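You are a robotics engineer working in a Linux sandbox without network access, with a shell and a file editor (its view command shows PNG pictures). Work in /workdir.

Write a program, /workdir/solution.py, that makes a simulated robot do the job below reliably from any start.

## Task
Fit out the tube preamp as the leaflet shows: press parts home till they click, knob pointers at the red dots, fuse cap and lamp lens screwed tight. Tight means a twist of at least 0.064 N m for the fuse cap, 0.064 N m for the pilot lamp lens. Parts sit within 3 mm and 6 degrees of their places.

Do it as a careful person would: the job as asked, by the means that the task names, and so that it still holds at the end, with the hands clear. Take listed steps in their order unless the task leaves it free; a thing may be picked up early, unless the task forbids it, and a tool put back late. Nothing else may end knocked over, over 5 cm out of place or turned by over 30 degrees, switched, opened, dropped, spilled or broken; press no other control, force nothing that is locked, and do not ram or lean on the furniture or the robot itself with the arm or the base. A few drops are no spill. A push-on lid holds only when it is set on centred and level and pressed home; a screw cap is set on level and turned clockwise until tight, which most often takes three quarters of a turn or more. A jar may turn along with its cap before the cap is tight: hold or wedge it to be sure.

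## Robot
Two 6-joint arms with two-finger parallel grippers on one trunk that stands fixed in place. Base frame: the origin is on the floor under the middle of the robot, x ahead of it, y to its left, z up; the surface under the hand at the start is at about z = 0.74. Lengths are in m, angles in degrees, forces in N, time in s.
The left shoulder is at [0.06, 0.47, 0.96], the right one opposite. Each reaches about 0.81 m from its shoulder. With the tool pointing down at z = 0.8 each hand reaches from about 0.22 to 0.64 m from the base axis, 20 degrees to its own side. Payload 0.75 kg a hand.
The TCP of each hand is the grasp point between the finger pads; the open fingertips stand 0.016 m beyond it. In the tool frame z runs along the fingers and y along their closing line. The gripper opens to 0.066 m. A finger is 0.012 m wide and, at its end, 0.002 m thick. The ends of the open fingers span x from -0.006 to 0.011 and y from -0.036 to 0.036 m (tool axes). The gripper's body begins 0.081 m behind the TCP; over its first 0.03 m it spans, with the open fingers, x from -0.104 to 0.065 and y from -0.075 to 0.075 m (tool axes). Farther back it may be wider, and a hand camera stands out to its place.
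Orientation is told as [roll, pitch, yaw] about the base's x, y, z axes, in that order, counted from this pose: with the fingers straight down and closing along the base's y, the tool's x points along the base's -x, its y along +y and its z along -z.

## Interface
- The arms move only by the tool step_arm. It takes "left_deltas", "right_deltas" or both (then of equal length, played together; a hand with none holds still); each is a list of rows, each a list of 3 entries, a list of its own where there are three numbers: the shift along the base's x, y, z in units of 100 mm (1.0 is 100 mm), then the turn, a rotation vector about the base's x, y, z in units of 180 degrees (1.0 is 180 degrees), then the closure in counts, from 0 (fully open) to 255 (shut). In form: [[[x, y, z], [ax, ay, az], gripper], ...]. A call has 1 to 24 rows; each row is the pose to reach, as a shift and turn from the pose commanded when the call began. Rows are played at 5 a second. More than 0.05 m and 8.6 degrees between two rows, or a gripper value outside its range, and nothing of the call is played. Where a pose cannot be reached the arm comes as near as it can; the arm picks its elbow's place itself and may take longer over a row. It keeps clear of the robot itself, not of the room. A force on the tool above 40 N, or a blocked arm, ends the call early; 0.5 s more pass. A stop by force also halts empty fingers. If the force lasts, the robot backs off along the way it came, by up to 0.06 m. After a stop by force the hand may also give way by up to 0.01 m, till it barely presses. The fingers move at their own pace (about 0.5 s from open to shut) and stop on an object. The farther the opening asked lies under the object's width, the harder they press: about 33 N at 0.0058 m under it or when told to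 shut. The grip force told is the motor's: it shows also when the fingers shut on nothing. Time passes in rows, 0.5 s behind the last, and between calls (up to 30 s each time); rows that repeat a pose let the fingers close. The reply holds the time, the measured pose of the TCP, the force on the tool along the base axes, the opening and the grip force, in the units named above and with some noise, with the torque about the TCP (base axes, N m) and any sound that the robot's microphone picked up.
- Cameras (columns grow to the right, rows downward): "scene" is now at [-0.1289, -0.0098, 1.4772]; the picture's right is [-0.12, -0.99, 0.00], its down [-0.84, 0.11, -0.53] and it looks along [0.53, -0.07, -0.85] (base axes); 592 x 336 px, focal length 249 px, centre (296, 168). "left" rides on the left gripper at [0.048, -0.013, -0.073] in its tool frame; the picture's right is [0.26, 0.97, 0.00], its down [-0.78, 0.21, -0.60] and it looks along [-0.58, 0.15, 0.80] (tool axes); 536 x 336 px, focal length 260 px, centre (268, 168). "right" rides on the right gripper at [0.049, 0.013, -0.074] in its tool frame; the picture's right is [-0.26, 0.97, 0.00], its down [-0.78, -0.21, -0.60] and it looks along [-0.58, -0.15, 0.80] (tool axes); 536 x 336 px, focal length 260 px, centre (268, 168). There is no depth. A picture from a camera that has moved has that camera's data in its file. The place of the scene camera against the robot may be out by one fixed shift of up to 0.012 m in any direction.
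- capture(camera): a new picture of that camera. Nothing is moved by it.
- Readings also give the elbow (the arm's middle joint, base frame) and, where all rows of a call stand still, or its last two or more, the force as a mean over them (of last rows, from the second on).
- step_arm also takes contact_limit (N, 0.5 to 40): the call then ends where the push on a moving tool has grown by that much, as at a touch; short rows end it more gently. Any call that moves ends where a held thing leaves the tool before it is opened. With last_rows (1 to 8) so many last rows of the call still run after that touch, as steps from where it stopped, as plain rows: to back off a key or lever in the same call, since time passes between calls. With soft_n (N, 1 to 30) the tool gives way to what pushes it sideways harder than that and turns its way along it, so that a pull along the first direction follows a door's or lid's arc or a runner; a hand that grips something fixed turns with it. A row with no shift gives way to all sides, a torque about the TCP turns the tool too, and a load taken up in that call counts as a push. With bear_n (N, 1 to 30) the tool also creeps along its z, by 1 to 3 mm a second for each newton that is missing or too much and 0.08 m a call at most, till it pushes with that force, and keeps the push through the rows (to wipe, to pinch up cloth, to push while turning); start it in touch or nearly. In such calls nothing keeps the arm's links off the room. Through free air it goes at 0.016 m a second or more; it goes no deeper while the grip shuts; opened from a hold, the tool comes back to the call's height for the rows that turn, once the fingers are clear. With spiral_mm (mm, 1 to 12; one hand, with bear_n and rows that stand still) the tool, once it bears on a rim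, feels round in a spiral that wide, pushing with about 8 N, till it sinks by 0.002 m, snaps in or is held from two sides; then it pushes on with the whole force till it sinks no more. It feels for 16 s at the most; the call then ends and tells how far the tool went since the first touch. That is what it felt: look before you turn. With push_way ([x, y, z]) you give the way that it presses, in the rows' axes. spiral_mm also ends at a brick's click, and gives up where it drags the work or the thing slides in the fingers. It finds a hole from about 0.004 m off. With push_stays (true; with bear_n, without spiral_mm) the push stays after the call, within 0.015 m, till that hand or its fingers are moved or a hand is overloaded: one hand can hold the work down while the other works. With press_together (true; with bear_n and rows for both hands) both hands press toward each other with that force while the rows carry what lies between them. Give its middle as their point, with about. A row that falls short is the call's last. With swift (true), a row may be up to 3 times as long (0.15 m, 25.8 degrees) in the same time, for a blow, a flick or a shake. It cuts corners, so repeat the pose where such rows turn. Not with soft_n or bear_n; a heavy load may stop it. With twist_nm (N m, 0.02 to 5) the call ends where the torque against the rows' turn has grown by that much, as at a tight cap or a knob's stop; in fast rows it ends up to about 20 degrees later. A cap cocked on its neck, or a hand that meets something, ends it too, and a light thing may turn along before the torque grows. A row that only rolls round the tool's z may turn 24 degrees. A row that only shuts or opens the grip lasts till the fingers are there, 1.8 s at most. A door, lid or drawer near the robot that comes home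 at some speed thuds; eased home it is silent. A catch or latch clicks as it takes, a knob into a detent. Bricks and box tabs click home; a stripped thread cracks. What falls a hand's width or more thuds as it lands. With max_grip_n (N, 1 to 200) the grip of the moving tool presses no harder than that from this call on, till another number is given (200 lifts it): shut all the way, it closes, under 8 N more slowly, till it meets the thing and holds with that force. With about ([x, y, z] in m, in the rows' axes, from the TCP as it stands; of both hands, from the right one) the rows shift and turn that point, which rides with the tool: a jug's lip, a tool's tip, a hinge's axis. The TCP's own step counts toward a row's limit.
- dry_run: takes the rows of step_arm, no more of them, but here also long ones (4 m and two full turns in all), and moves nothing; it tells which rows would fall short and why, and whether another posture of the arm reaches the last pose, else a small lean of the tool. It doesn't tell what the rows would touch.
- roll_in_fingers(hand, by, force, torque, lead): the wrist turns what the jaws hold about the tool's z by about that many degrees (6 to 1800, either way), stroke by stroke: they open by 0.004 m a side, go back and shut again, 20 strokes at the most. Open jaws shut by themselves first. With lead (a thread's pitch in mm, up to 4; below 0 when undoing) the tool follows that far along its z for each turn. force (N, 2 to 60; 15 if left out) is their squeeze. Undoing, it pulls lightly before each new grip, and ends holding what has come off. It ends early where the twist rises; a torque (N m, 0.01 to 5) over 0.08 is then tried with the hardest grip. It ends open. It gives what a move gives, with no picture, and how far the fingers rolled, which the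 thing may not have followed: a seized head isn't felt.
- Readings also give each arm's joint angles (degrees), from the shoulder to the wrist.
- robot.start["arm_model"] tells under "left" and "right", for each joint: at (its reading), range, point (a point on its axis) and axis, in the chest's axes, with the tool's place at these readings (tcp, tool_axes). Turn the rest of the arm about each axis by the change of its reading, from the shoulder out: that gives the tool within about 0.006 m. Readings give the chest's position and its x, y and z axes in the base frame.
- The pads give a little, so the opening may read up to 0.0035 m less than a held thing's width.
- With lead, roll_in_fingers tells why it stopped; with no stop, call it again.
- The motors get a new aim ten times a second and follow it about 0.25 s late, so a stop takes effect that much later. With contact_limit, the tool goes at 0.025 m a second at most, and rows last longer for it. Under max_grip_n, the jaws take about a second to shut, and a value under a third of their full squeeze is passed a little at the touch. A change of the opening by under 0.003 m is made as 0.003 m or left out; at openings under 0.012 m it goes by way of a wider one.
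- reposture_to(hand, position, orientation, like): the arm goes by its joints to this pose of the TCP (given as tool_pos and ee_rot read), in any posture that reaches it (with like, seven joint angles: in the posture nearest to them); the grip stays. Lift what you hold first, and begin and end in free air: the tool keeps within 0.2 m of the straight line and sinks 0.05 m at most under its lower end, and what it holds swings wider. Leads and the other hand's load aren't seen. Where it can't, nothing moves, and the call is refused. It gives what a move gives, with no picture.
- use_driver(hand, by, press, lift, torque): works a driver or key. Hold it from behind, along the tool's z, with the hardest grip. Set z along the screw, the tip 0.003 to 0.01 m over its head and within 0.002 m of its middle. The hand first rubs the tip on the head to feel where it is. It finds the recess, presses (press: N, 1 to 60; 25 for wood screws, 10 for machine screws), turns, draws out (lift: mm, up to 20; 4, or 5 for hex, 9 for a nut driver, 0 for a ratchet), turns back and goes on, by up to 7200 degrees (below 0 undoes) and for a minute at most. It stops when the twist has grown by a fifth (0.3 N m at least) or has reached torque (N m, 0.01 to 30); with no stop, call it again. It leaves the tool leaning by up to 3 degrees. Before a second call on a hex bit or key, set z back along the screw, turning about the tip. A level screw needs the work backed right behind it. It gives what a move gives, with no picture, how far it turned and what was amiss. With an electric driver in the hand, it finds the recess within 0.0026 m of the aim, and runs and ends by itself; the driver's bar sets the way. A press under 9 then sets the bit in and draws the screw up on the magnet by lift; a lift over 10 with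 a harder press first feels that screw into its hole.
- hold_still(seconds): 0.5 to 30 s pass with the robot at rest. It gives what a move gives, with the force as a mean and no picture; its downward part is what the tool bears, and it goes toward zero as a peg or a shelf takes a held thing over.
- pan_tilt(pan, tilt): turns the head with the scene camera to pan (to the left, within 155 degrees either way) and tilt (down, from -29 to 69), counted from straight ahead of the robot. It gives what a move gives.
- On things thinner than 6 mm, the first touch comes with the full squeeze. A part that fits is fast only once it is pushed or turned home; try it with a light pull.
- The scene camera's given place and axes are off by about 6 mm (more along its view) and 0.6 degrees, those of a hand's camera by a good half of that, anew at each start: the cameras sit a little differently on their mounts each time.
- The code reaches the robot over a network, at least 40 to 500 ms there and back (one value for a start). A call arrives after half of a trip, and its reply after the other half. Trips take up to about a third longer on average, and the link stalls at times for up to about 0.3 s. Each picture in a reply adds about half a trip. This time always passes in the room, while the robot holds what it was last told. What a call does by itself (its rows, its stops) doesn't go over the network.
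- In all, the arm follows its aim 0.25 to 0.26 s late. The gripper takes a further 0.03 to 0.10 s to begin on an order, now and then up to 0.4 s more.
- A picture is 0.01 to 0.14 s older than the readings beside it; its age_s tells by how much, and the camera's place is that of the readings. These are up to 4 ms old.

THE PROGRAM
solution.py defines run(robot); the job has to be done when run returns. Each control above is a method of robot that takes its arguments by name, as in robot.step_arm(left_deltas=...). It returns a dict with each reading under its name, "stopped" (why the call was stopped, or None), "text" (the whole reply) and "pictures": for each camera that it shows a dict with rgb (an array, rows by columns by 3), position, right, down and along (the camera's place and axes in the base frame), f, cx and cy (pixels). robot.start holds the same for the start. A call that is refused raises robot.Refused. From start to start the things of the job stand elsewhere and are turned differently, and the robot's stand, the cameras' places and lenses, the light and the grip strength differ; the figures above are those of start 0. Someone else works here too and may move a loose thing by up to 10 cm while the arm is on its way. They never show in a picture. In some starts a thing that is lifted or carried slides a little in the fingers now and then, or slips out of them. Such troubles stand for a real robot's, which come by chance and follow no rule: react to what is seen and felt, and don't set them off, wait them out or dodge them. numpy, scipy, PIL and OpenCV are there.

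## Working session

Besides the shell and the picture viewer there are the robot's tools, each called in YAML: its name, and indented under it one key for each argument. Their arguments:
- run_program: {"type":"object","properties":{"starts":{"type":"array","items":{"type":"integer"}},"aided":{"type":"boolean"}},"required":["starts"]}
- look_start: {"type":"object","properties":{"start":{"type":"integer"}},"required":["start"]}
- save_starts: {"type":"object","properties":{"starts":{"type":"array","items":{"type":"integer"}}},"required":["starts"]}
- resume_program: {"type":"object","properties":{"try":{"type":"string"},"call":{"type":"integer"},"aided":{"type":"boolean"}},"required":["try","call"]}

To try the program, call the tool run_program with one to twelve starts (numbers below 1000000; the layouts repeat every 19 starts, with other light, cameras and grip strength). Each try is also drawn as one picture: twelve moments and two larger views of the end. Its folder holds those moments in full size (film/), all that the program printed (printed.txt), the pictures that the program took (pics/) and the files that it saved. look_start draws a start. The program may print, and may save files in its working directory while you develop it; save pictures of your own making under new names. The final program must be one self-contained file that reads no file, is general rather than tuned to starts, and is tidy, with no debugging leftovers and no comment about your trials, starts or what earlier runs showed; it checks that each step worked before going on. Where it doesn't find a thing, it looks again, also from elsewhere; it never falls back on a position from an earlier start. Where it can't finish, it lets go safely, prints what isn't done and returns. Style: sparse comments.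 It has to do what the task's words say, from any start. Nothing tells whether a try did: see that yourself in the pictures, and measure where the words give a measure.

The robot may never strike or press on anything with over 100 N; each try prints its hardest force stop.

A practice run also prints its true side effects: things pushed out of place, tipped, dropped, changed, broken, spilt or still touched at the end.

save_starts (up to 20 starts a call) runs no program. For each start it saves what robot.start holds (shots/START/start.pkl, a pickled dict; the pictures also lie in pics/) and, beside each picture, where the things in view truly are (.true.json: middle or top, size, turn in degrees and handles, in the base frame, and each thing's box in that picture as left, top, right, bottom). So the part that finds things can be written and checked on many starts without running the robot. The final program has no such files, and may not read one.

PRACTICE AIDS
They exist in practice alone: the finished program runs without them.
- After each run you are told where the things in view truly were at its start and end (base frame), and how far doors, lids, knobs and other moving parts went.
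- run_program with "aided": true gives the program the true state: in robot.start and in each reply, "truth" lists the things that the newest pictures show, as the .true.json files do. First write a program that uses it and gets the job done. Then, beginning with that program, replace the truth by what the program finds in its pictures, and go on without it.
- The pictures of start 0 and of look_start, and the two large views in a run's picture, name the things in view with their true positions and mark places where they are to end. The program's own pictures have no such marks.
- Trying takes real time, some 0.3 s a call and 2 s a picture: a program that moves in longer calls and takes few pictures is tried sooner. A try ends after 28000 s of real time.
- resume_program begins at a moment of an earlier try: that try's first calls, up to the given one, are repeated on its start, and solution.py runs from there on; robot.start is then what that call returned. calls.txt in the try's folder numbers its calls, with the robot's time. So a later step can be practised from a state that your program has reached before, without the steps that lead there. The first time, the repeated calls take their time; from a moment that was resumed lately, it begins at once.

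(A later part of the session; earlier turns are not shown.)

run_program:
  starts: [11,12,13,14,15,16]
  aided: true

```text
start 11: the program ran to its end; ended at 309 s after 205 calls; force stops 1, the hardest at 40 N; side effects: none; picture: runs/015_start11/film.png
truly, at the start (base frame, m): preamp chassis middle [0.529, 0.05, 0.808], turned -90.0 degrees; small vacuum tube middle [0.489, 0.35, 0.788], turned -90.0 degrees; tube shield middle [0.679, -0.165, 0.783], turned -90.0 degrees; small vacuum tube middle [0.489, 0.285, 0.788], turned -90.0 degrees; tube shield middle [0.679, -0.225, 0.783], turned -90.0 degrees; small vacuum tube middle [0.549, 0.35, 0.788], turned -90.0 degrees; tube shield middle [0.617, -0.165, 0.783], turned -90.0 degrees; small vacuum tube middle [0.549, 0.285, 0.788], turned -90.0 degrees; tube shield middle [0.617, -0.225, 0.783], turned -90.0 degrees; input transformer middle [0.619, 0.355, 0.788], turned -90.0 degrees; input transformer middle [0.619, 0.28, 0.788], turned -90.0 degrees; large rectifier tube middle [0.682, 0.318, 0.8], turned -90.0 degrees; gain knob middle [0.544, -0.165, 0.761], turned -90.0 degrees; level knob middle [0.544, -0.225, 0.761], turned -90.0 degrees; gain knob middle [0.479, -0.165, 0.761], turned -90.0 degrees; level knob middle [0.479, -0.225, 0.761], turned -90.0 degrees
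truly, at the end (base frame, m): preamp chassis middle [0.529, 0.05, 0.808], turned -90.0 degrees; ceramic fuse middle [0.479, -0.285, 0.768], turned -90.0 degrees; small vacuum tube middle [0.531, 0.028, 0.832], turned -113.0 degrees; tube shield middle [0.679, -0.165, 0.783], turned -90.0 degrees; small vacuum tube middle [0.531, 0.078, 0.832], turned -109.0 degrees; tube shield middle [0.679, -0.225, 0.783], turned -90.0 degrees; small vacuum tube middle [0.549, 0.35, 0.788], turned -90.0 degrees; tube shield middle [0.617, -0.165, 0.783], turned -90.0 degrees; small vacuum tube middle [0.549, 0.285, 0.788], turned -90.0 degrees; tube shield middle [0.617, -0.225, 0.783], turned -90.0 degrees; input transformer middle [0.591, 0.1, 0.833], turned -90.0 degrees; input transformer middle [0.591, 0.165, 0.833], turned -89.0 degrees; large rectifier tube middle [0.591, 0.028, 0.844], turned -91.0 degrees; gain knob middle [0.544, -0.165, 0.761], turned -90.0 degrees; level knob middle [0.544, -0.225, 0.761], turned -90.0 degrees; gain knob middle [0.479, -0.165, 0.761], turned -90.0 degrees
end at 308 s

start 12: the program ran to its end; ended at 92 s after 43 calls; force stops 0; side effects: none; picture: runs/015_start12/film.png
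truly, at the start (base frame, m): preamp chassis middle [0.529, 0.06, 0.808], turned -92.0 degrees; small vacuum tube middle [0.5, 0.361, 0.788], turned -92.0 degrees; tube shield middle [0.671, -0.161, 0.783], turned -92.0 degrees; small vacuum tube middle [0.497, 0.296, 0.788], turned -92.0 degrees; tube shield middle [0.669, -0.22, 0.783], turned -92.0 degrees; small vacuum tube middle [0.56, 0.359, 0.788], turned -92.0 degrees; tube shield middle [0.609, -0.158, 0.783], turned -92.0 degrees; small vacuum tube middle [0.557, 0.294, 0.788], turned -92.0 degrees; tube shield middle [0.607, -0.218, 0.783], turned -92.0 degrees; input transformer middle [0.63, 0.361, 0.788], turned -92.0 degrees; input transformer middle [0.627, 0.286, 0.788], turned -92.0 degrees; large rectifier tube middle [0.692, 0.322, 0.8], turned -92.0 degrees; gain knob middle [0.536, -0.156, 0.761], turned -92.0 degrees; level knob middle [0.534, -0.216, 0.761], turned -92.0 degrees; gain knob middle [0.471, -0.153, 0.761], turned -92.0 degrees; level knob middle [0.469, -0.213, 0.761], turned -92.0 degrees
truly, at the end (base frame, m): preamp chassis middle [0.529, 0.06, 0.808], turned -92.0 degrees; ceramic fuse middle [0.467, -0.273, 0.768], turned -92.0 degrees; small vacuum tube middle [0.5, 0.361, 0.788], turned -92.0 degrees; small vacuum tube middle [0.497, 0.296, 0.788], turned -92.0 degrees; tube shield middle [0.669, -0.22, 0.783], turned -92.0 degrees; small vacuum tube middle [0.56, 0.359, 0.788], turned -92.0 degrees; tube shield middle [0.609, -0.158, 0.783], turned -92.0 degrees; small vacuum tube middle [0.557, 0.294, 0.788], turned -92.0 degrees; tube shield middle [0.607, -0.218, 0.783], turned -92.0 degrees; input transformer middle [0.63, 0.361, 0.788], turned -92.0 degrees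; input transformer middle [0.627, 0.286, 0.788], turned -92.0 degrees; large rectifier tube middle [0.692, 0.322, 0.8], turned -92.0 degrees; gain knob middle [0.536, -0.156, 0.761], turned -92.0 degrees; level knob middle [0.534, -0.216, 0.761], turned -92.0 degrees; gain knob middle [0.471, -0.153, 0.761], turned -92.0 degrees; level knob middle [0.469, -0.213, 0.761], turned -92.0 degrees
Traceback (most recent call last):
  File "solution.py", line 1506, in run
    job = Job(robot); job.survey()
                      ~~~~~~~~~~^^
  File "solution.py", line 923, in survey
    raise Trouble(f'the {arm.side} camera could not make out the chassis')
<run_path>.Trouble: the right camera could not make out the chassis

start 13: the program ran to its end; ended at 819 s after 402 calls; force stops 0; side effects: none; picture: runs/015_start13/film.png
truly, at the start (base frame, m): preamp chassis middle [0.529, 0.05, 0.808], turned -90.0 degrees; small vacuum tube middle [0.489, 0.35, 0.788], turned -90.0 degrees; tube shield middle [0.679, -0.165, 0.783], turned -90.0 degrees; small vacuum tube middle [0.489, 0.285, 0.788], turned -90.0 degrees; tube shield middle [0.679, -0.225, 0.783], turned -90.0 degrees; small vacuum tube middle [0.549, 0.35, 0.788], turned -90.0 degrees; tube shield middle [0.617, -0.165, 0.783], turned -90.0 degrees; small vacuum tube middle [0.549, 0.285, 0.788], turned -90.0 degrees; tube shield middle [0.617, -0.225, 0.783], turned -90.0 degrees; input transformer middle [0.619, 0.355, 0.788], turned -90.0 degrees; input transformer middle [0.619, 0.28, 0.788], turned -90.0 degrees; large rectifier tube middle [0.682, 0.318, 0.8], turned -90.0 degrees; gain knob middle [0.544, -0.165, 0.761], turned -90.0 degrees; level knob middle [0.544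, -0.225, 0.761], turned -90.0 degrees; gain knob middle [0.479, -0.165, 0.761], turned -90.0 degrees; level knob middle [0.479, -0.225, 0.761], turned -90.0 degrees
truly, at the end (base frame, m): preamp chassis middle [0.529, 0.05, 0.808], turned -90.0 degrees; ceramic fuse middle [0.473, -0.068, 0.805], turned -86.0 degrees; small vacuum tube middle [0.489, 0.35, 0.788], turned -90.0 degrees; tube shield middle [0.679, -0.165, 0.783], turned -90.0 degrees; small vacuum tube middle [0.489, 0.285, 0.788], turned -90.0 degrees; tube shield middle [0.679, -0.225, 0.783], turned -90.0 degrees; small vacuum tube middle [0.549, 0.35, 0.788], turned -90.0 degrees; tube shield middle [0.617, -0.165, 0.783], turned -90.0 degrees; small vacuum tube middle [0.549, 0.285, 0.788], turned -90.0 degrees; tube shield middle [0.617, -0.225, 0.783], turned -90.0 degrees; input transformer middle [0.619, 0.355, 0.788], turned -90.0 degrees; input transformer middle [0.619, 0.28, 0.788], turned -90.0 degrees; large rectifier tube middle [0.682, 0.318, 0.8], turned -90.0 degrees; gain knob middle [0.544, -0.165, 0.761], turned -90.0 degrees; level knob middle [0.544, -0.225, 0.761], turned -90.0 degrees; gain knob middle [0.479, -0.165, 0.761], turned -90.0 degrees
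end at 818 s

start 14: the program ran to its end; ended at 371 s after 277 calls; force stops 1, the hardest at 40 N; side effects: none; picture: runs/015_start14/film.png
truly, at the start (base frame, m): preamp chassis middle [0.529, 0.05, 0.808], turned -90.0 degrees; small vacuum tube middle [0.489, 0.35, 0.788], turned -90.0 degrees; tube shield middle [0.679, -0.165, 0.783], turned -90.0 degrees; small vacuum tube middle [0.489, 0.285, 0.788], turned -90.0 degrees; tube shield middle [0.679, -0.225, 0.783], turned -90.0 degrees; small vacuum tube middle [0.549, 0.35, 0.788], turned -90.0 degrees; tube shield middle [0.617, -0.165, 0.783], turned -90.0 degrees; small vacuum tube middle [0.549, 0.285, 0.788], turned -90.0 degrees; tube shield middle [0.617, -0.225, 0.783], turned -90.0 degrees; input transformer middle [0.619, 0.355, 0.788], turned -90.0 degrees; input transformer middle [0.619, 0.28, 0.788], turned -90.0 degrees; large rectifier tube middle [0.682, 0.318, 0.8], turned -90.0 degrees; gain knob middle [0.544, -0.165, 0.761], turned -90.0 degrees; level knob middle [0.544, -0.225, 0.761], turned -90.0 degrees; gain knob middle [0.479, -0.165, 0.761], turned -90.0 degrees; level knob middle [0.479, -0.225, 0.761], turned -90.0 degrees
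truly, at the end (base frame, m): preamp chassis middle [0.529, 0.05, 0.808], turned -90.0 degrees; ceramic fuse middle [0.479, -0.285, 0.768], turned -90.0 degrees; small vacuum tube middle [0.489, 0.35, 0.788], turned -90.0 degrees; tube shield middle [0.679, -0.165, 0.783], turned -90.0 degrees; small vacuum tube middle [0.489, 0.285, 0.788], turned -90.0 degrees; tube shield middle [0.679, -0.225, 0.783], turned -90.0 degrees; small vacuum tube middle [0.549, 0.35, 0.788], turned -90.0 degrees; tube shield middle [0.617, -0.165, 0.783], turned -90.0 degrees; small vacuum tube middle [0.549, 0.285, 0.788], turned -90.0 degrees; tube shield middle [0.617, -0.225, 0.783], turned -90.0 degrees; input transformer middle [0.619, 0.355, 0.788], turned -90.0 degrees; input transformer middle [0.619, 0.28, 0.788], turned -90.0 degrees; large rectifier tube middle [0.682, 0.318, 0.8], turned -90.0 degrees; gain knob middle [0.467, 0.07, 0.814], turned -87.0 degrees; level knob middle [0.467, 0.128, 0.814], turned -91.0 degrees; gain knob middle [0.467, 0.178, 0.814], turned -91.0 degrees
end at 371 s

start 15: the program ran to its end; ended at 678 s after 323 calls; force stops 0; side effects: none; picture: runs/015_start15/film.png
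truly, at the start (base frame, m): preamp chassis middle [0.523, 0.064, 0.808], turned -91.0 degrees; small vacuum tube middle [0.487, 0.365, 0.788], turned -91.0 degrees; tube shield middle [0.67, -0.153, 0.783], turned -91.0 degrees; small vacuum tube middle [0.486, 0.3, 0.788], turned -91.0 degrees; tube shield middle [0.669, -0.213, 0.783], turned -91.0 degrees; small vacuum tube middle [0.547, 0.364, 0.788], turned -91.0 degrees; tube shield middle [0.608, -0.152, 0.783], turned -91.0 degrees; small vacuum tube middle [0.546, 0.299, 0.788], turned -91.0 degrees; tube shield middle [0.607, -0.212, 0.783], turned -91.0 degrees; input transformer middle [0.617, 0.368, 0.788], turned -91.0 degrees; input transformer middle [0.616, 0.293, 0.788], turned -91.0 degrees; large rectifier tube middle [0.68, 0.33, 0.8], turned -91.0 degrees; gain knob middle [0.535, -0.151, 0.761], turned -91.0 degrees; level knob middle [0.534, -0.211, 0.761], turned -91.0 degrees; gain knob middle [0.47, -0.15, 0.761], turned -91.0 degrees; level knob middle [0.469, -0.21, 0.761], turned -91.0 degrees
truly, at the end (base frame, m): preamp chassis middle [0.522, 0.064, 0.808], turned -91.0 degrees; ceramic fuse middle [0.468, -0.27, 0.768], turned -91.0 degrees; small vacuum tube middle [0.487, 0.364, 0.788], turned -91.0 degrees; tube shield middle [0.67, -0.153, 0.783], turned -91.0 degrees; small vacuum tube middle [0.486, 0.299, 0.788], turned -91.0 degrees; tube shield middle [0.669, -0.213, 0.783], turned -91.0 degrees; small vacuum tube middle [0.547, 0.364, 0.788], turned -91.0 degrees; tube shield middle [0.608, -0.152, 0.783], turned -91.0 degrees; small vacuum tube middle [0.546, 0.299, 0.788], turned -91.0 degrees; tube shield middle [0.607, -0.212, 0.783], turned -91.0 degrees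; input transformer middle [0.617, 0.368, 0.788], turned -91.0 degrees; input transformer middle [0.616, 0.293, 0.788], turned -91.0 degrees; large rectifier tube middle [0.679, 0.33, 0.8], turned -91.0 degrees; gain knob middle [0.535, -0.151, 0.761], turned -91.0 degrees; level knob middle [0.534, -0.211, 0.761], turned -91.0 degrees; gain knob middle [0.47, -0.15, 0.761], turned -91.0 degrees
GAVE UP no fuse could be fitted at FUSE
end at 677 s

start 16: the program ran to its end; ended at 353 s after 203 calls; force stops 0; side effects: w jewel is still touched; picture: runs/015_start16/film.png
truly, at the start (base frame, m): preamp chassis middle [0.529, 0.05, 0.808], turned -90.0 degrees; small vacuum tube middle [0.489, 0.35, 0.788], turned -90.0 degrees; tube shield middle [0.679, -0.165, 0.783], turned -90.0 degrees; small vacuum tube middle [0.489, 0.285, 0.788], turned -90.0 degrees; tube shield middle [0.679, -0.225, 0.783], turned -90.0 degrees; small vacuum tube middle [0.549, 0.35, 0.788], turned -90.0 degrees; tube shield middle [0.617, -0.165, 0.783], turned -90.0 degrees; small vacuum tube middle [0.549, 0.285, 0.788], turned -90.0 degrees; tube shield middle [0.617, -0.225, 0.783], turned -90.0 degrees; input transformer middle [0.619, 0.355, 0.788], turned -90.0 degrees; input transformer middle [0.619, 0.28, 0.788], turned -90.0 degrees; large rectifier tube middle [0.682, 0.318, 0.8], turned -90.0 degrees; gain knob middle [0.544, -0.165, 0.761], turned -90.0 degrees; level knob middle [0.544, -0.225, 0.761], turned -90.0 degrees; gain knob middle [0.479, -0.165, 0.761], turned -90.0 degrees; level knob middle [0.479, -0.225, 0.761], turned -90.0 degrees
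truly, at the end (base frame, m): preamp chassis middle [0.529, 0.05, 0.808], turned -90.0 degrees; ceramic fuse middle [0.479, -0.285, 0.768], turned -90.0 degrees; small vacuum tube middle [0.53, 0.028, 0.832], turned -113.0 degrees; tube shield middle [0.679, -0.165, 0.783], turned -90.0 degrees; small vacuum tube middle [0.489, 0.285, 0.788], turned -90.0 degrees; tube shield middle [0.679, -0.225, 0.783], turned -90.0 degrees; small vacuum tube middle [0.549, 0.35, 0.788], turned -90.0 degrees; tube shield middle [0.617, -0.165, 0.783], turned -90.0 degrees; small vacuum tube middle [0.549, 0.285, 0.788], turned -90.0 degrees; tube shield middle [0.531, 0.028, 0.834], turned -64.0 degrees; input transformer middle [0.619, 0.355, 0.788], turned -90.0 degrees; input transformer middle [0.619, 0.28, 0.788], turned -90.0 degrees; large rectifier tube middle [0.591, 0.028, 0.844], turned -90.0 degrees; gain knob middle [0.544, -0.165, 0.761], turned -90.0 degrees; level knob middle [0.544, -0.225, 0.761], turned -90.0 degrees; gain knob middle [0.479, -0.165, 0.761], turned -90.0 degrees
POWER: the lamp lens could not be held over its place
GAVE UP stuck with a load
end at 353 s
```

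```bash
cd /workdir; cat > lg.sh <<'E'
#!/bin/bash
# lg.sh run [regex to drop]
sed -e 's/bias \[0.0 0.0 0.0\] //; s/  */ /g; s/\[ /[/g; s/-0\.0/0/g; s/0\.0/0/g; s/(right hand)//; s/(left hand)//; s/the force on the tool passed its limit/LIMIT/; s/(the readings are from after the stop)//' /workdir/runs/$1/log.txt | grep -Ev "${2:-zzz}" | cut -c1-${3:-170}
E
chmod +x lg.sh; ./lg.sh 015_start11; grep -h wall runs/015_start1*/log.txt | tail -1
```

```text
 0 : start 11 [0, 1, 2, 3, 4]
 67 recti RECTIF: wall 75
 99 recti RECTIF: wall 116
 106 recti RECTIF: move left [150 271 6] h-50 t32 [59 -19 50] h-50 t32
 110 recti RECTIF:pre locate 0.47 0.77 [-0.8 0.8 0] yaw 0 | err [-1.1 0.9 0] yaw 0 tilt 0
 117 recti RECTIF:at locate 0.41 0.63 [0.7 -0.5 0] yaw 0 | err [-0.4 0.4 0] yaw 0 tilt 0
 117 recti RECTIF:at grasp error [-0.9 0.4 -0.9]
 119 recti RECTIF:shut width 28.2
 119 recti RECTIF:shut load 0.71 moved [0.7 0.7 -0.2] tilt 0 yaw 0 | err [-0.5 0.7 -0.9] yaw 0 tilt 0
 125 recti RECTIF:high load 0.65 moved [0 0 -0.4] tilt 0 yaw 0 | err [-0.2 0.9 -1.0] yaw 0 tilt 0
 131 recti RECTIF:hover load 0.62 moved [0 0 0] tilt 0 yaw 0 | err [-0.6 0.5 -0.3] yaw 0 tilt 0
 131 recti RECTIF:hover hover error [0.5 -0.4 -1.3 0.1 -0.1 0.1]
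 133 recti RECTIF:down lowered [1.9 -1.5 5.3] F [5.3 -2.4 11.9]
 135 recti RECTIF:down nudged [0.3 -0.5 0.6] F [-15.4 10.1 2.2]
 135 recti RECTIF:down load 0.54 moved [-0.4 0.6 2.7] tilt 3 yaw -0 | err [-0.2 0.9 -0.8] yaw -1 tilt 4
 135 recti RECTIF:down entered [-0.5 0.4 0.3] F [-15.4 10.1 2.2]
 137 recti RECTIF:down push 8 [59.0 -17.9 47.2] [-9.7 6.9 10.9]
 139 recti RECTIF:down >> heard: snap
 139 recti RECTIF:down push 14 [58.0 -17.0 46.4] [-12.3 10 18.1]
 140 recti RECTIF:after inspect 0.77 [-0.7 0.5 -0.3 0.6 0.5 0] | err [-0.3 0 -0.3] yaw -1 tilt 0
 144 recti RECTIF:after DONE latched True
 144 trans INPUT2: wall 195
 144 trans INPUT2: move left [88 306 -4] h-30 t20 [60 51 40] h-30 t20
 149 trans INPUT2:pre locate 0.60 0.85 [-0.3 -0.1 0] yaw 0 | err [-0.2 0 0.5] yaw 0 tilt 0
 158 trans INPUT2:at locate 0.63 0.85 [-0.3 0.3 0] yaw 0 | err [-0.5 0.3 0.5] yaw 0 tilt 0
 158 trans INPUT2:at grasp error [0.8 -0.1 0.8]
 160 trans INPUT2:shut width 35.0
 160 trans INPUT2:shut load 0.84 moved [0 -0.3 -0.2] tilt 0 yaw 0 | err [-0.6 0.3 -0.3] yaw 0 tilt 0
 166 trans INPUT2:high load 0.70 moved [-0.1 0 0] tilt 1 yaw -0 | err [-0.4 0 0.5] yaw 0 tilt 1
 171 trans INPUT2:hover load 0.66 moved [0.2 0.1 0.3] tilt 1 yaw -0 | err [-0.5 0.1 -0.1] yaw 0 tilt 0
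 171 trans INPUT2:hover hover error [-0.8 0.2 -3.6 0.1 0.5 -0.2]
 173 trans INPUT2:down lowered [-0.1 0.1 1.0] F [11.9 -8.0 10.4]
 173 trans INPUT2:down load 0.72 moved [0.4 -0.3 0.5] tilt 1 yaw -0 | err [-1.5 0.2 -0.3] yaw 0 tilt 0
 173 trans INPUT2:down entered [-0.8 0.4 1.2] F [11.9 -8.0 10.4]
 175 trans INPUT2:down push 8 [60.3 51.1 41.2] [12.1 -8.6 15.0]
 176 trans INPUT2:down >> heard: snap
 176 trans INPUT2:down push 14 [59.9 51.5 40] [-9.9 7.1 17.0]
 178 trans INPUT2:after inspect 0.74 [-0.8 0.4 0.4 0.1 0.3 0] | err [-0.7 0.3 -0.1] yaw 0 tilt 0
 181 trans INPUT2:after DONE latched True
 181 trans INPUT1: wall 258
 181 trans INPUT1: move left [89 231 -4] h-40 t12 [61 116 40] h-40 t12
 185 trans INPUT1:pre locate 0.55 0.81 [-1.0 0.2 0] yaw 0 | err [-0.8 0.2 0.5] yaw 0 tilt 0
 192 trans INPUT1:at locate 0.49 0.83 [0.3 -0.1 0] yaw 0 | err [-0.6 0.1 0.5] yaw 0 tilt 0
 192 trans INPUT1:at grasp error [-2.3 -0.2 -3.3]
 200 trans INPUT1:at locate 0.45 0.78 [0.3 0 0] yaw 0 | err [-0.2 0.1 0.5] yaw 0 tilt 0
 200 trans INPUT1:at grasp error [0.2 0.1 -0.9]
 201 trans INPUT1:shut width 35.0
 201 trans INPUT1:shut load 0.80 moved [0.4 0.5 -0.4] tilt 1 yaw 0 | err [-0.7 0 -1.1] yaw 0 tilt 0
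 207 trans INPUT1:high load 0.57 moved [-0.1 0.2 -1.4] tilt 1 yaw -0 | err [-0.5 0.5 -1.0] yaw 1 tilt 1
 211 trans INPUT1:hover load 0.55 moved [0.6 -0.2 0.7] tilt 1 yaw -0 | err [-0.8 0.5 -0.2] yaw 0 tilt 1
 211 trans INPUT1:hover hover error [-2.2 0.7 -2.7 0.5 0.9 -0.1]
 214 trans INPUT1:hover load 0.54 moved [-0.1 -0.1 -0.4] tilt 0 yaw -0 | err [-0.5 -0.2 0.8] yaw 0 tilt 1
 214 trans INPUT1:hover hover error [-2.7 3.9 -2.7 0.2 0.4 -0.3]
 220 trans INPUT1:hover load 0.57 moved [0.2 -0.1 0.7] tilt 1 yaw 0 | err [-0.9 0.3 -0.4] yaw 1 tilt 1
 220 trans INPUT1:hover hover error [-1.5 0.7 -5.9 0.7 1.1 0.1]
 222 trans INPUT1:down lowered [-0.9 0.2 0.7] F [4.1 -1.7 9.5]
 222 trans INPUT1:down load 0.58 moved [-0.1 0 -0.2] tilt 1 yaw 0 | err [-1.3 0 -0.8] yaw 1 tilt 1
 222 trans INPUT1:down entered [-0.7 0.2 0.7] F [4.1 -1.7 9.5]
 224 trans INPUT1:down push 8 [61.2 116.0 38.6] [4.3 -1.2 14.7]
 226 trans INPUT1:down >> heard: snap
 226 trans INPUT1:down push 14 [60.7 116.2 37.3] [-0.9 0.6 20.6]
 227 trans INPUT1:after inspect 0.72 [-0.9 0.7 0.3 0.3 0.2 0] | err [-0.7 0.5 -0.2] yaw 1 tilt 0
 230 trans INPUT1:after DONE latched True
 230 tube V4: wall 346
 230 tube V4: move left [-43 301 -8] h-20 t20 [0 -20 36] h-43 t20
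 236 tube V4:pre locate 0.37 0.82 [-0.1 0.1 0] yaw 0 | err [-0.1 0 0] yaw 0 tilt 0
 242 tube V4:at locate 0.32 0.82 [-0.2 0.1 0] yaw 0 | err [-0.4 0.1 0] yaw 0 tilt 0
 242 tube V4:at grasp error [0.9 -0.3 0.5]
 244 tube V4:shut width 19.1
 244 tube V4:shut load 0.85 moved [-0.4 -0.2 0] tilt 0 yaw -0 | err [-1.1 0 0.4] yaw 0 tilt 0
 252 tube V4:high load 0.55 moved [0.1 0 0.2] tilt 1 yaw -23 | err [-1.0 -0.2 0.1] yaw -23 tilt 1
 256 tube V4:hover load 0.61 moved [0 0 0] tilt 0 yaw -23 | err [-0.8 0.6 -0.1] yaw -23 tilt 0
 256 tube V4:hover hover error [-1.1 0.3 -5.1 0 0.2 0]
 258 tube V4:down lowered [-0.7 0.1 1.4] F [2.3 -1.8 4.2]
 258 tube V4:down load 0.66 moved [-0.1 -0.6 -1.1] tilt 1 yaw -23 | err [-0.9 0.3 1.0] yaw -23 tilt 0
 258 tube V4:down entered [-0.3 -0.1 2.0] F [2.3 -1.8 4.2]
 260 tube V4:down push 8 [0.5 -20.5 36.8] [-9.0 8.5 9.8]
 261 tube V4:down >> heard: snap
 261 tube V4:down push 14 [0.7 -20.7 35.7] [9.5 -9.1 18.7]
 262 tube V4:down >> stopped in row 2 : LIMIT at 40 N ;=
 262 tube V4:after inspect 0.79 [0 -0.1 -0.2 0 0.6 0] | err [0.3 -0.1 -0.2] yaw -23 tilt 0
 266 tube V4:after DONE latched True
 266 tube V3: wall 409
 266 tube V3: move left [-42 236 -8] h-20 t12 [1 29 36] h-40 t12
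 271 tube V3:pre locate 0.33 0.82 [0.2 -0.2 0] yaw 0 | err [0.2 -0.2 0] yaw 0 tilt 0
 279 tube V3:at locate 0.42 0.82 [-0.1 0 0] yaw 0 | err [0.1 -0.2 0] yaw 0 tilt 0
 279 tube V3:at grasp error [0.2 0.5 -0.5]
 281 tube V3:shut width 19.1
 281 tube V3:shut load 0.75 moved [0 0 -0.2] tilt 1 yaw -0 | err [0.5 0.1 0] yaw 0 tilt 1
 287 tube V3:high load 0.62 moved [0 0 -0.2] tilt 0 yaw -20 bias [-0.3 -0.2 0.5] | err [0.2 0.3 -0.5] yaw -19 tilt 0
 292 tube V3:hover load 0.58 moved [0.1 0.6 1.6] tilt 2 yaw -20 bias [0.4 -0.6 -0.3] | err [-0.1 -0.7 -1.8] yaw -20 tilt 1
 292 tube V3:hover hover error [-1.7 -0.8 -4.8 0.4 1.7 -0.6]
 294 tube V3:hover load 0.58 moved [-0.1 0 0.7] tilt 1 yaw -20 bias [0.4 -0.4 -0.3] | err [0 -0.4 -1.7] yaw -19 tilt 1
 294 tube V3:hover hover error [-1.8 0.5 -4.7 0.5 1.3 0]
 296 tube V3:down lowered [-0.5 0 1.9] F [3.5 -3.8 4.8]
 296 tube V3:down load 0.62 moved [-0.3 0.1 -0.4] tilt 0 yaw -20 bias [0.3 -0.5 -0.5] | err [0.9 -0.5 -1.3] yaw -19 tilt 1
 296 tube V3:down entered [0 -0.3 1.7] F [3.5 -3.8 4.8]
 298 tube V3:down push 8 [0.2 29.3 34.2] [7.6 -6.8 11.8]
 300 tube V3:down >> heard: snap
 300 tube V3:down push 14 [0.2 28.9 33.3] [-1.6 2.4 15.4]
 301 tube V3:after inspect 0.82 [0 0 -0.1 0 0.6 0] | err [0.3 0 -0.1] yaw -19 tilt 0
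 305 tube V3:after DONE latched True
 308 tube V3:after wall 484
 353 lens POWER:hover wall 525
```

```bash
cd /workdir; grep -H wall runs/015_start1*/log.txt | awk -F: '{a[$1]=$0} END{for(k in a)print a[k]}'; ls -la --time-style=full-iso runs/015_start1*/log.txt; ./lg.sh 015_start14 "locate|grasp error|width|:high|:shut"
```

```text
runs/015_start15/log.txt: 677 cap FUSE:screw wall 1176
runs/015_start14/log.txt: 371 knob LEVEL2:after wall 579
runs/015_start13/log.txt: 818 cap FUSE:screw wall 1711
runs/015_start12/log.txt:  91 :            wall 101
runs/015_start11/log.txt: 308 tube V3:after wall 484
runs/015_start16/log.txt: 353 lens POWER:hover wall 525
-rw-r--r-- 1 agent agent  7922 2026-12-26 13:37:13.583668349 +0000 runs/015_start11/log.txt
-rw-r--r-- 1 agent agent   423 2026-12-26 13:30:50.431654345 +0000 runs/015_start12/log.txt
-rw-r--r-- 1 agent agent 11626 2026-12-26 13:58:14.331714428 +0000 runs/015_start13/log.txt
-rw-r--r-- 1 agent agent  9272 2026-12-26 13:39:19.131672938 +0000 runs/015_start14/log.txt
-rw-r--r-- 1 agent agent  6945 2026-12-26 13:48:45.535693639 +0000 runs/015_start15/log.txt
-rw-r--r-- 1 agent agent  6628 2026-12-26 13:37:53.663669814 +0000 runs/015_start16/log.txt
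 0 : start 14 [14, 15, 16, 17]
 65 knob GAIN1: wall 74
 95 knob GAIN1: wall 112
 95 knob GAIN1: relay right [-50 -216 -27] h40 t4 [-185 -50 -39] h40 t4
 123 knob GAIN1:hover load 0.77 moved [0 0 0] tilt 0 yaw 0 | err [-1.2 -0.6 0.5] yaw 0 tilt 0
 123 knob GAIN1:hover hover error [-0.2 0.4 -1.0 0 0.1 0]
 127 knob GAIN1: wall 156
 131 knob GAIN1: move left [-185 -49 -39] h-50 t0 [-62 128 26] h-50 t0
 154 knob GAIN1:hover load 0.87 moved [0 0 0] tilt 0 yaw 0 bias [0.3 -0.3 0.3] | err [0.3 0.4 -1.6] yaw 0 tilt 1
 154 knob GAIN1:hover hover error [0.4 0.4 0.9 0.1 -0.2 0]
 156 knob GAIN1:down lowered [0.9 0.4 -0.6] F [0.5 -1.0 8.0]
 156 knob GAIN1:down load 0.87 moved [-0.1 0.2 -0.2] tilt 0 yaw -0 bias [0.3 -0.3 0.3] | err [0.9 0.3 -1.4] yaw -1 tilt 1
 156 knob GAIN1:down entered [1.0 0.3 -0.9] F [0.5 -1.0 8.0]
 157 knob GAIN1:down push 8 [-64.2 130.6 23.8] [-4.5 3.4 12.2]
 159 knob GAIN1:down >> heard: snap
 159 knob GAIN1:down push 14 [-64.5 130.6 22.3] [-2.7 1.7 20.1]
 160 knob GAIN1:after inspect 0.84 [-0.3 0.2 0 0 0 -0.6] | err [-0.3 0.2 0.5] yaw -1 tilt 0
 162 knob GAIN1:after DONE latched True
 162 knob LEVEL1: wall 214
 168 knob LEVEL1: relay right [-50 -276 -27] h40 t0 [-185 -50 -39] h41 t0
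 190 knob LEVEL1:hover load 0.81 moved [0 0 0] tilt 0 yaw 1 | err [0.1 0.2 1.2] yaw 1 tilt 1
 190 knob LEVEL1:hover hover error [-1.0 -0.8 -2.3 -0.1 0 -0.1]
 195 knob LEVEL1: wall 260
 195 knob LEVEL1: relay right [15 -276 -27] h50 t0 [-185 -150 -39] h50 t0
 222 knob LEVEL1:hover load 0.87 moved [0 0 0] tilt 0 yaw 1 | err [-0.7 0.1 0.5] yaw 0 tilt 0
 222 knob LEVEL1:hover hover error [-0.7 -0.9 -2.0 -0.3 0.1 -0.2]
 227 knob LEVEL1: wall 309
 230 knob LEVEL1: move left [-185 -148 -39] h-60 t12 [-63 79 26] h-61 t12
 255 knob LEVEL1:hover load 0.73 moved [0 0 0] tilt 0 yaw -0 bias [0.4 0 0.2] | err [0.5 -0.3 -1.6] yaw 0 tilt 1
 255 knob LEVEL1:hover hover error [0.5 -0.3 0.9 0 0.1 -0.3]
 257 knob LEVEL1:down lowered [0.2 -0.1 -0.7] F [0.9 -0.7 6.0]
 257 knob LEVEL1:down load 0.78 moved [0.1 0 0.2] tilt 0 yaw -1 bias [0.2 -0.1 0.1] | err [-0.1 -0.2 -1.3] yaw 0 tilt 0
 257 knob LEVEL1:down entered [-0.1 -0.2 -0.8] F [0.9 -0.7 6.0]
 259 knob LEVEL1:down push 8 [-63.4 79.0 24.4] [2.3 -3.2 11.1]
 260 knob LEVEL1:down push 14 [-63.4 79.0 24.2] [-2.3 0.8 18.4]
 262 knob LEVEL1:down >> heard: snap
 262 knob LEVEL1:down push 19 [-63.0 78.7 22.5] [7.5 -6.0 25.3]
 262 knob LEVEL1:down >> stopped in row 1 : LIMIT at 40 N ;=
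 262 knob LEVEL1:after inspect 0.74 [-0.1 -0.1 -0.8 0.2 0 -0.8] | err [-0.1 -0.2 -0.3] yaw -1 tilt 0
 266 knob LEVEL1:after DONE latched True
 266 knob GAIN2: wall 372
 269 knob GAIN2: move right [13 -218 -28] h50 t24 [-64 18 25] h50 t24
 291 knob GAIN2:hover load 0.81 moved [0 -0.2 1.1] tilt 1 yaw 1 bias [-0.1 -0.7 0.4] | err [-0.9 -1.1 0.8] yaw 1 tilt 1
 291 knob GAIN2:hover hover error [2.1 0.7 -1.7 -0.8 0.5 0.5]
 298 knob GAIN2:hover load 0.79 moved [-0.1 0 0.2] tilt 0 yaw 1 bias [-0.2 -0.5 0.2] | err [-0.7 -0.5 0.7] yaw 0 tilt 0
 298 knob GAIN2:hover hover error [1.3 3.5 -1.8 0 -0.1 0.7]
 301 knob GAIN2:hover load 0.81 moved [0.1 0 0.5] tilt 1 yaw 1 bias [0.1 -0.5 -0.1] | err [-0.9 -0.9 0.2] yaw 0 tilt 1
 301 knob GAIN2:hover hover error [0 -0.1 -2.3 -0.9 0.8 0.7]
 303 knob GAIN2:down lowered [1.2 1.2 8.8] F [1.7 3.8 18.6]
 304 knob GAIN2:down nudged [1.3 1.5 8.7] F [-8.7 -13.2 8.3]
 308 knob GAIN2:down >> the right tool went since the first touch: [0008, 001, 006] / stopped in row 2 : sank;=
 308 knob GAIN2:down load 0.73 moved [0.7 -1.1 8.2] tilt 10 yaw 1 bias [0 -0.7 -0.1] | err [-1.9 -1.4 1.3] yaw 2 tilt 10
 308 knob GAIN2:down entered [-2.1 -1.5 3.9] F [0.7 1.3 1.3]
 309 knob GAIN2:after inspect 0.79 [-0.5 -0.7 1.1 0.2 0.2 3.0] | err [-0.5 -0.7 0.6] yaw 3 tilt 0
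 312 knob GAIN2:press goal right [-63 18 39] h54 t24
 318 knob GAIN2:press touch [-63.7 19.0 39.5] [-2.6 -3.9 4.1]
 319 knob GAIN2:press push 8 [-64.0 18.7 38.6] [10.9 14.1 13.3]
 321 knob GAIN2:press >> heard: snap
 321 knob GAIN2:press push 14 [-64.4 18.3 37.5] [-8.0 -12.3 16.4]
 324 knob GAIN2:press DONE latched True
 324 knob LEVEL2: wall 497
 324 knob LEVEL2: move right [-187 -52 -39] h60 t16 [-63 -32 26] h59 t16
 357 knob LEVEL2:hover load 0.88 moved [0 0 0] tilt 1 yaw -0 bias [0.1 -0.1 0] | err [0 -0.1 0.4] yaw -1 tilt 1
 357 knob LEVEL2:hover hover error [0 -1.2 -2.1 -0.5 0.3 -0.3]
 359 knob LEVEL2:down lowered [0.4 0.5 0] F [9.5 10.2 7.1]
 359 knob LEVEL2:down load 0.90 moved [0 0 0] tilt 0 yaw -0 bias [0.1 -0.2 0.3] | err [0.4 0.4 -0.2] yaw -1 tilt 1
 359 knob LEVEL2:down entered [0.4 0.5 0.3] F [9.5 10.2 7.1]
 361 knob LEVEL2:down push 8 [-64.1 -32.9 23.7] [-8.0 -9.8 11.4]
 362 knob LEVEL2:down push 14 [-64.2 -33.0 23.4] [-7.5 -8.6 16.8]
 364 knob LEVEL2:down >> heard: snap
 364 knob LEVEL2:down push 19 [-63.5 -32.6 22.4] [4.6 6.6 24.0]
 365 knob LEVEL2:after inspect 0.84 [-0.1 0.2 -0.7 -0.1 0.2 -1.1] | err [0 0.2 -0.2] yaw -2 tilt 0
 367 knob LEVEL2:after DONE latched True
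 371 knob LEVEL2:after wall 579
```

```bash
cd /workdir; ./lg.sh 015_start13 "grasp error|screw width" | head -120
```

```text
 0 : start 13 [11, 12, 13]
 77 fuse FUSE: wall 81
 114 fuse FUSE: wall 124
 114 fuse FUSE: move right [-50 -334 -12] h20 t0 [-58 -131 44] h43 t0
 119 fuse FUSE:pre locate 0.56 0.81 [1.3 0.4 0] yaw 0 | err [1.8 0.9 0] yaw 0 tilt 0
 126 fuse FUSE:at locate 0.51 0.76 [0.6 0.3 0] yaw 0 | err [2.4 1.3 0] yaw 0 tilt 0
 130 fuse FUSE:shut width 5.5
 130 fuse FUSE:shut load 0.75 moved [0.2 1.9 -0.5] tilt 0 yaw 0 | err [2.8 1.0 -1.9] yaw 0 tilt 0
 136 fuse FUSE:high load 0.65 moved [0.1 0 1.1] tilt 1 yaw 23 bias [0.2 -0.7 0.2] | err [1.1 -0.5 -2.2] yaw 26 tilt 2
 141 fuse FUSE:hover load 0.71 moved [0.1 0.3 0] tilt 0 yaw 23 bias [-0.3 -0.8 -0.1] | err [0.4 -0.9 -2.3] yaw 26 tilt 3
 141 fuse FUSE:hover hover error [-0.5 0.2 -4.3 -0.1 0.1 0.1]
 143 fuse FUSE:down lowered [1.9 2.1 11.9] F [5.7 4.5 12.3]
 143 fuse FUSE:down load 0.61 moved [-0.1 -6.6 9.6] tilt 9 yaw 23 bias [-0.2 -0.4 0] | err [-0.4 -1.4 -1.4] yaw 26 tilt 2
 143 fuse FUSE:down entered [-2.2 -0.9 18.8] F [5.7 4.5 12.3]
 148 fuse FUSE:high load 0.52 moved [-0.3 2.8 -4.6] tilt 4 yaw 22 bias [0 -0.9 -0.3] | err [0.8 -0.2 -4.8] yaw 25 tilt 7
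 154 fuse FUSE:hover load 0.54 moved [-0.2 -0.4 0.9] tilt 1 yaw 23 bias [-0.6 -0.7 -0.2] | err [0.5 0.1 -4.0] yaw 26 tilt 2
 154 fuse FUSE:hover hover error [-0.6 0 1.0 -0.8 0.9 0.1]
 157 fuse FUSE:down lowered [2.3 3.0 14.8] F [2.9 1.9 12.9]
 159 fuse FUSE:down nudged [2.2 3.1 14.7] F [3.9 4.0 6.4]
 165 fuse FUSE:down >> the right tool went since the first touch: [0014, 0016, 0061] / stopped in row 2 : sank;=
 165 fuse FUSE:down load 0.58 moved [0 -9.0 8.8] tilt 10 yaw 23 bias [-0.1 -0.6 -0.1] | err [-1.1 -1.3 -2.4] yaw 26 tilt 3
 165 fuse FUSE:down entered [-3.1 -2.1 17.8] F [-2.0 0.5 0.9]
 171 fuse FUSE:high load 0.48 moved [-0.3 1.7 -0.5] tilt 1 yaw 22 bias [-0.5 -1.1 -0.1] | err [0.2 -0.6 -4.3] yaw 26 tilt 13
 181 fuse FUSE:hover load 0.51 moved [-0.3 -0.2 -1.6] tilt 2 yaw 22 bias [-0.6 -0.3 -0.7] | err [0.7 -0.3 -4.7] yaw 26 tilt 13
 181 fuse FUSE:hover hover error [1.4 0.5 -2.7 0.4 -1.5 0]
 184 fuse FUSE:down lowered [3.7 3.8 13.8] F [-0.2 -0.2 11.6]
 184 fuse FUSE:down load 0.53 moved [0.2 4.2 -10.9] tilt 14 yaw 22 bias [-0.3 -0.1 -0.5] | err [1.9 0.7 -10.1] yaw 26 tilt 0
 184 fuse FUSE:down entered [8.1 6.9 10.4] F [-0.2 -0.2 11.6]
 189 fuse FUSE:high load 0.53 moved [-0.3 -1.0 -7.3] tilt 7 yaw 23 bias [0.3 -0.6 0.1] | err [0.5 -0.9 -8.4] yaw 27 tilt 14
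 195 fuse FUSE:hover load 0.55 moved [0 0 0.2] tilt 0 yaw 23 bias [-0.2 -0.2 -0.2] | err [-0.3 -0.7 -8.3] yaw 28 tilt 21
 195 fuse FUSE:hover hover error [-0.2 0.4 -2.3 -0.1 0.2 0]
 198 fuse FUSE:down lowered [1.1 1.5 9.8] F [5.9 4.8 12.2]
 198 fuse FUSE:down load 0.56 moved [0.1 -0.2 0.9] tilt 1 yaw 23 bias [0.8 -0.4 0] | err [-1.0 -1.8 -8.8] yaw 30 tilt 25
 198 fuse FUSE:down entered [1.9 1.0 10.2] F [5.9 4.8 12.2]
 200 fuse FUSE:after inspect 0.38 [-0.1 0.1 3.1 0.1 0 0] 
 203 fuse FUSE:after DONE latched False
 203 lens POWER: wall 284
 203 lens POWER: move right [88 -335 -30] h40 t8 [-59 -84 24] h46 t8
 207 lens POWER:pre locate 0.42 0.74 [-0.5 1.3 0] yaw 0 
 219 lens POWER:at locate 0.39 0.74 [-0.6 -0.5 0] yaw 0 
 221 lens POWER:shut width 19.0
 221 lens POWER:shut load 0.83 moved [-0.7 -2.5 -0.4] tilt 1 yaw -0 
 230 lens POWER:high load 0.77 moved [-0.1 -0.3 -0.7] tilt 1 yaw 7 
 237 lens POWER:hover load 0.72 moved [-0.6 0.2 -1.8] tilt 1 yaw 7 
 237 lens POWER:hover hover error [-0.6 0.4 -3.2 1.1 -0.8 0]
 240 lens POWER:down lowered [-0.6 0.2 3.1] F [6.6 7.4 13.4]
 240 lens POWER:down load 0.71 moved [0 0.3 -0.4] tilt 2 yaw 7 
 240 lens POWER:down entered [-0.5 0.3 2.8] F [6.6 7.4 13.4]
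 242 lens POWER:after inspect 0.74 [0.2 0.3 1.0 -0.4 0.1 0] 
 242 lens POWER:screw heading 106 tilt 8
 257 lens POWER:screw inspect 0.79 [0 -0.1 0.8 -0.4 0 0] 
 266 lens POWER:screw stroke 120 wound 0.47 M [22.0 -12.0 2.0] F [-12.2 -13.3 2.5] w 19.5 [0.1 0.4 0.6]
 275 lens POWER:screw inspect 0.84 [0 0 0.4 -0.4 0 0] 
 284 lens POWER:screw stroke 120 wound 0.37 M [32.0 -10 10] F [-17.6 -18.4 1.5] w 19.2 [1.1 0 0.8]
 293 lens POWER:screw inspect 0.84 [0 0.1 0 -0.4 0 0] 
 302 lens POWER:screw stroke 120 wound 06 M [31.0 -13.0 3.0] F [-17.0 -18.8 0.8] w 19.2 [0.2 0.9 -0.6]
 315 lens POWER:screw inspect 0.79 [0 0 -0.3 -0.4 -0.1 0] 
 319 lens POWER:screw >> stopped in row 3 : the torque grew by the amount asked;=
 319 lens POWER:screw stroke 7 wound 00 M [10 -28.0 -7.0] F [-17.9 -16.2 1.0] w 19.5 [-0.8 -0.5 -0.1]
 334 lens POWER:screw inspect 0.84 [0 0.1 -0.3 -0.3 -0.2 0] 
 345 lens POWER:screw stroke 120 wound 0.31 M [31.0 -14.0 5.0] F [-19.0 -21.3 1.0] w 19.2 [0.6 0.5 -1.3]
 354 lens POWER:screw inspect 0.84 [0 0.1 -0.6 -0.4 -0.1 0] 
 363 lens POWER:screw stroke 120 wound 0.36 M [32.0 -9.0 5.0] F [-15.0 -18.5 0.5] w 19.5 [1.8 0.1 -0.4]
 377 lens POWER:screw inspect 0.84 [0 0.1 -1.0 -0.3 -0.1 0] 
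 382 lens POWER:screw >> stopped in row 3 : the torque grew by the amount asked;=
 382 lens POWER:screw stroke 7 wound 00 M [16.0 -31.0 -6.0] F [-17.7 -17.2 -1.8] w 19.8 [-0.3 -0.3 -1.0]
 396 lens POWER:screw inspect 0.79 [0 0 -0.8 -0.2 -0.1 0] 
 406 lens POWER:screw stroke 120 wound 0.98 M [26.0 -20 10] F [-17.3 -20.2 2.6] w 19.2 [1.5 0 -1.5]
 415 lens POWER:screw inspect 0.84 [0 -0.2 -1.0 -0.3 0 0] 
 424 lens POWER:screw stroke 120 wound 0.21 M [37.0 -9.0 3.0] F [-17.4 -19.7 1.9] w 19.2 [0.1 0.4 -0.9]
 432 lens POWER:screw inspect 0.84 [-0.1 -0.2 -1.4 -0.4 0 0] 
 442 lens POWER:screw stroke 120 wound 0.44 M [33.0 -20 1.0] F [-17.0 -19.7 0.6] w 19.2 [0.7 0.3 -2.0]
 451 lens POWER:screw inspect 0.79 [0 0 -1.9 -0.3 0 0] 
 460 lens POWER:screw stroke 119 wound 0.82 M [27.0 -8.0 14.0] F [-17.1 -20.8 -0.1] w 19.5 [1.5 0.1 -2.4]
 472 lens POWER:screw inspect 0.79 [0 -0.1 -2.0 -0.2 -0.1 0] 
 477 lens POWER:screw >> stopped in row 3 : the torque grew by the amount asked;=
 477 lens POWER:screw stroke 13 wound 00 M [16.0 -32.0 -13.0] F [-17.4 -15.8 -3.6] w 20 [-0.1 0.1 -2.2]
 489 lens POWER:screw inspect 0.84 [0 -0.2 -1.8 -0.2 -0.2 0] 
 498 lens POWER:screw stroke 119 wound 1.32 M [24.0 -11.0 22.0] F [-16.6 -19.3 1.0] w 19.5 [1.9 0.1 -2.1]
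 508 lens POWER:screw inspect 0.84 [0 -0.3 -1.9 -0.2 -0.1 0] 
 518 lens POWER:screw stroke 119 wound 1.49 M [24.0 -16.0 17.0] F [-15.6 -18.3 1.5] w 19.5 [1.9 0.3 -2.2]
 529 lens POWER:screw inspect 0.79 [0 -0.1 -2.0 -0.1 -0.1 0] 
 534 lens POWER:screw >> stopped in row 7 : the torque grew by the amount asked;=
 534 lens POWER:screw stroke 29 wound 00 M [13.0 -25.0 -1.0] F [-4.3 -5.2 -1.4] w 19.5 [0.3 0.8 -3.4]
 548 lens POWER:screw inspect 0.84 [0 -0.2 -1.9 -0.2 -0.1 0] 
 553 lens POWER:screw >> stopped in row 3 : the torque grew by the amount asked;=
 553 lens POWER:screw stroke 4 wound 00 M [12.0 -25.0 -10] F [-19.5 -17.3 -2.7] w 19.5 [0.1 -1.5 -1.8]
 558 lens POWER:screw DONE latched False
 558 cap FUSE: wall 1036
 558 cap FUSE: move right [16 -334 -27] h20 t0 [-58 -131 37] h43 t0
 566 cap FUSE:pre locate 0.57 0.81 [-0.2 0.5 0] yaw 0 
 574 cap FUSE:at locate 0.53 0.81 [-0.1 -0.1 0] yaw 0 
 576 cap FUSE:shut width 19.5
 576 cap FUSE:shut load 0.81 moved [0.6 0.1 0.7] tilt 1 yaw -0 
 584 cap FUSE:high load 0.67 moved [-0.3 -0.2 -1.7] tilt 2 yaw 23 
 591 cap FUSE:hover load 0.62 moved [0 0 0] tilt 0 yaw 23 
 591 cap FUSE:hover hover error [0.4 -0.1 -0.5 -0.1 -0.1 -0.2]
 594 cap FUSE:down lowered [0.5 0.4 0.5] F [2.6 3.8 8.6]
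 594 cap FUSE:down load 0.61 moved [0.8 0 2.2] tilt 2 yaw 23 
 594 cap FUSE:down entered [-0.7 -0.3 0.5] F [2.6 3.8 8.6]
 596 cap FUSE:after inspect 0.76 [-0.2 0.2 1.9 0.1 0.1 0] 
 596 cap FUSE:screw heading 103 tilt 0
 608 cap FUSE:screw inspect 0.86 [0 -0.7 1.5 -0.4 0 0] 
 619 cap FUSE:screw stroke 120 wound 0.42 M [-35.0 11.0 6.0] F [18.5 15.8 0] w 20 [-0.4 0.9 0.9]
 626 cap FUSE:screw inspect 0.85 [-0.2 0.3 1.4 -0.6 0.2 0] 
 635 cap FUSE:screw stroke 120 wound 0.56 M [-24.0 0 1.0] F [13.4 11.5 -2.8] w 19.8 [0.3 0.7 0.7]
 642 cap FUSE:screw inspect 0.86 [0 -0.6 0.9 -0.5 0.2 0] 
 650 cap FUSE:screw stroke 120 wound 0.31 M [-27.0 1.0 5.0] F [12.5 11.9 -1.1] w 19.8 [0.5 0.5 0.6]
 659 cap FUSE:screw inspect 0.86 [0.1 -0.5 0.5 -0.3 0 0] 
 667 cap FUSE:screw stroke 120 wound 0.22 M [-9.0 -5.0 1.0] F [16.9 15.9 -1.1] w 19.8 [0.2 0.9 0.3]
 679 cap FUSE:screw inspect 0.81 [0.1 -0.4 0 -0.4 0.2 0] 
 688 cap FUSE:screw stroke 120 wound 0.35 M [-20 27.0 3.0] F [17.6 16.8 0.2] w 20 [0.7 0.5 -0.7]
 696 cap FUSE:screw inspect 0.81 [0 -0.6 -0.3 -0.5 0.1 0] 
 704 cap FUSE:screw stroke 120 wound 0.37 M [-37.0 13.0 9.0] F [16.0 15.1 0.4] w 19.8 [0.1 0.7 -0.7]
 710 cap FUSE:screw inspect 0.71 [0.1 -0.4 -0.7 -0.3 -0.1 0] 
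 720 cap FUSE:screw stroke 120 wound 09 M [30 -19.0 -1.0] F [-1.6 -1.0 0.3] w 19.8 [0.1 1.0 -1.1]
 727 cap FUSE:screw inspect 0.71 [0 -0.4 -1.0 -0.3 0.3 0] 
 736 cap FUSE:screw stroke 120 wound 0.33 M [-10 -4.0 7.0] F [10.5 7.8 -2.7] w 19.8 [0.5 0.4 -1.6]
 747 cap FUSE:screw inspect 0.67 [0 -0.6 -1.1 -0.2 0.3 0] 
 755 cap FUSE:screw stroke 119 wound 1.03 M [18.0 -28.0 14.0] F [4.0 3.3 -5.2] w 20 [0.7 0.1 -1.5]
```

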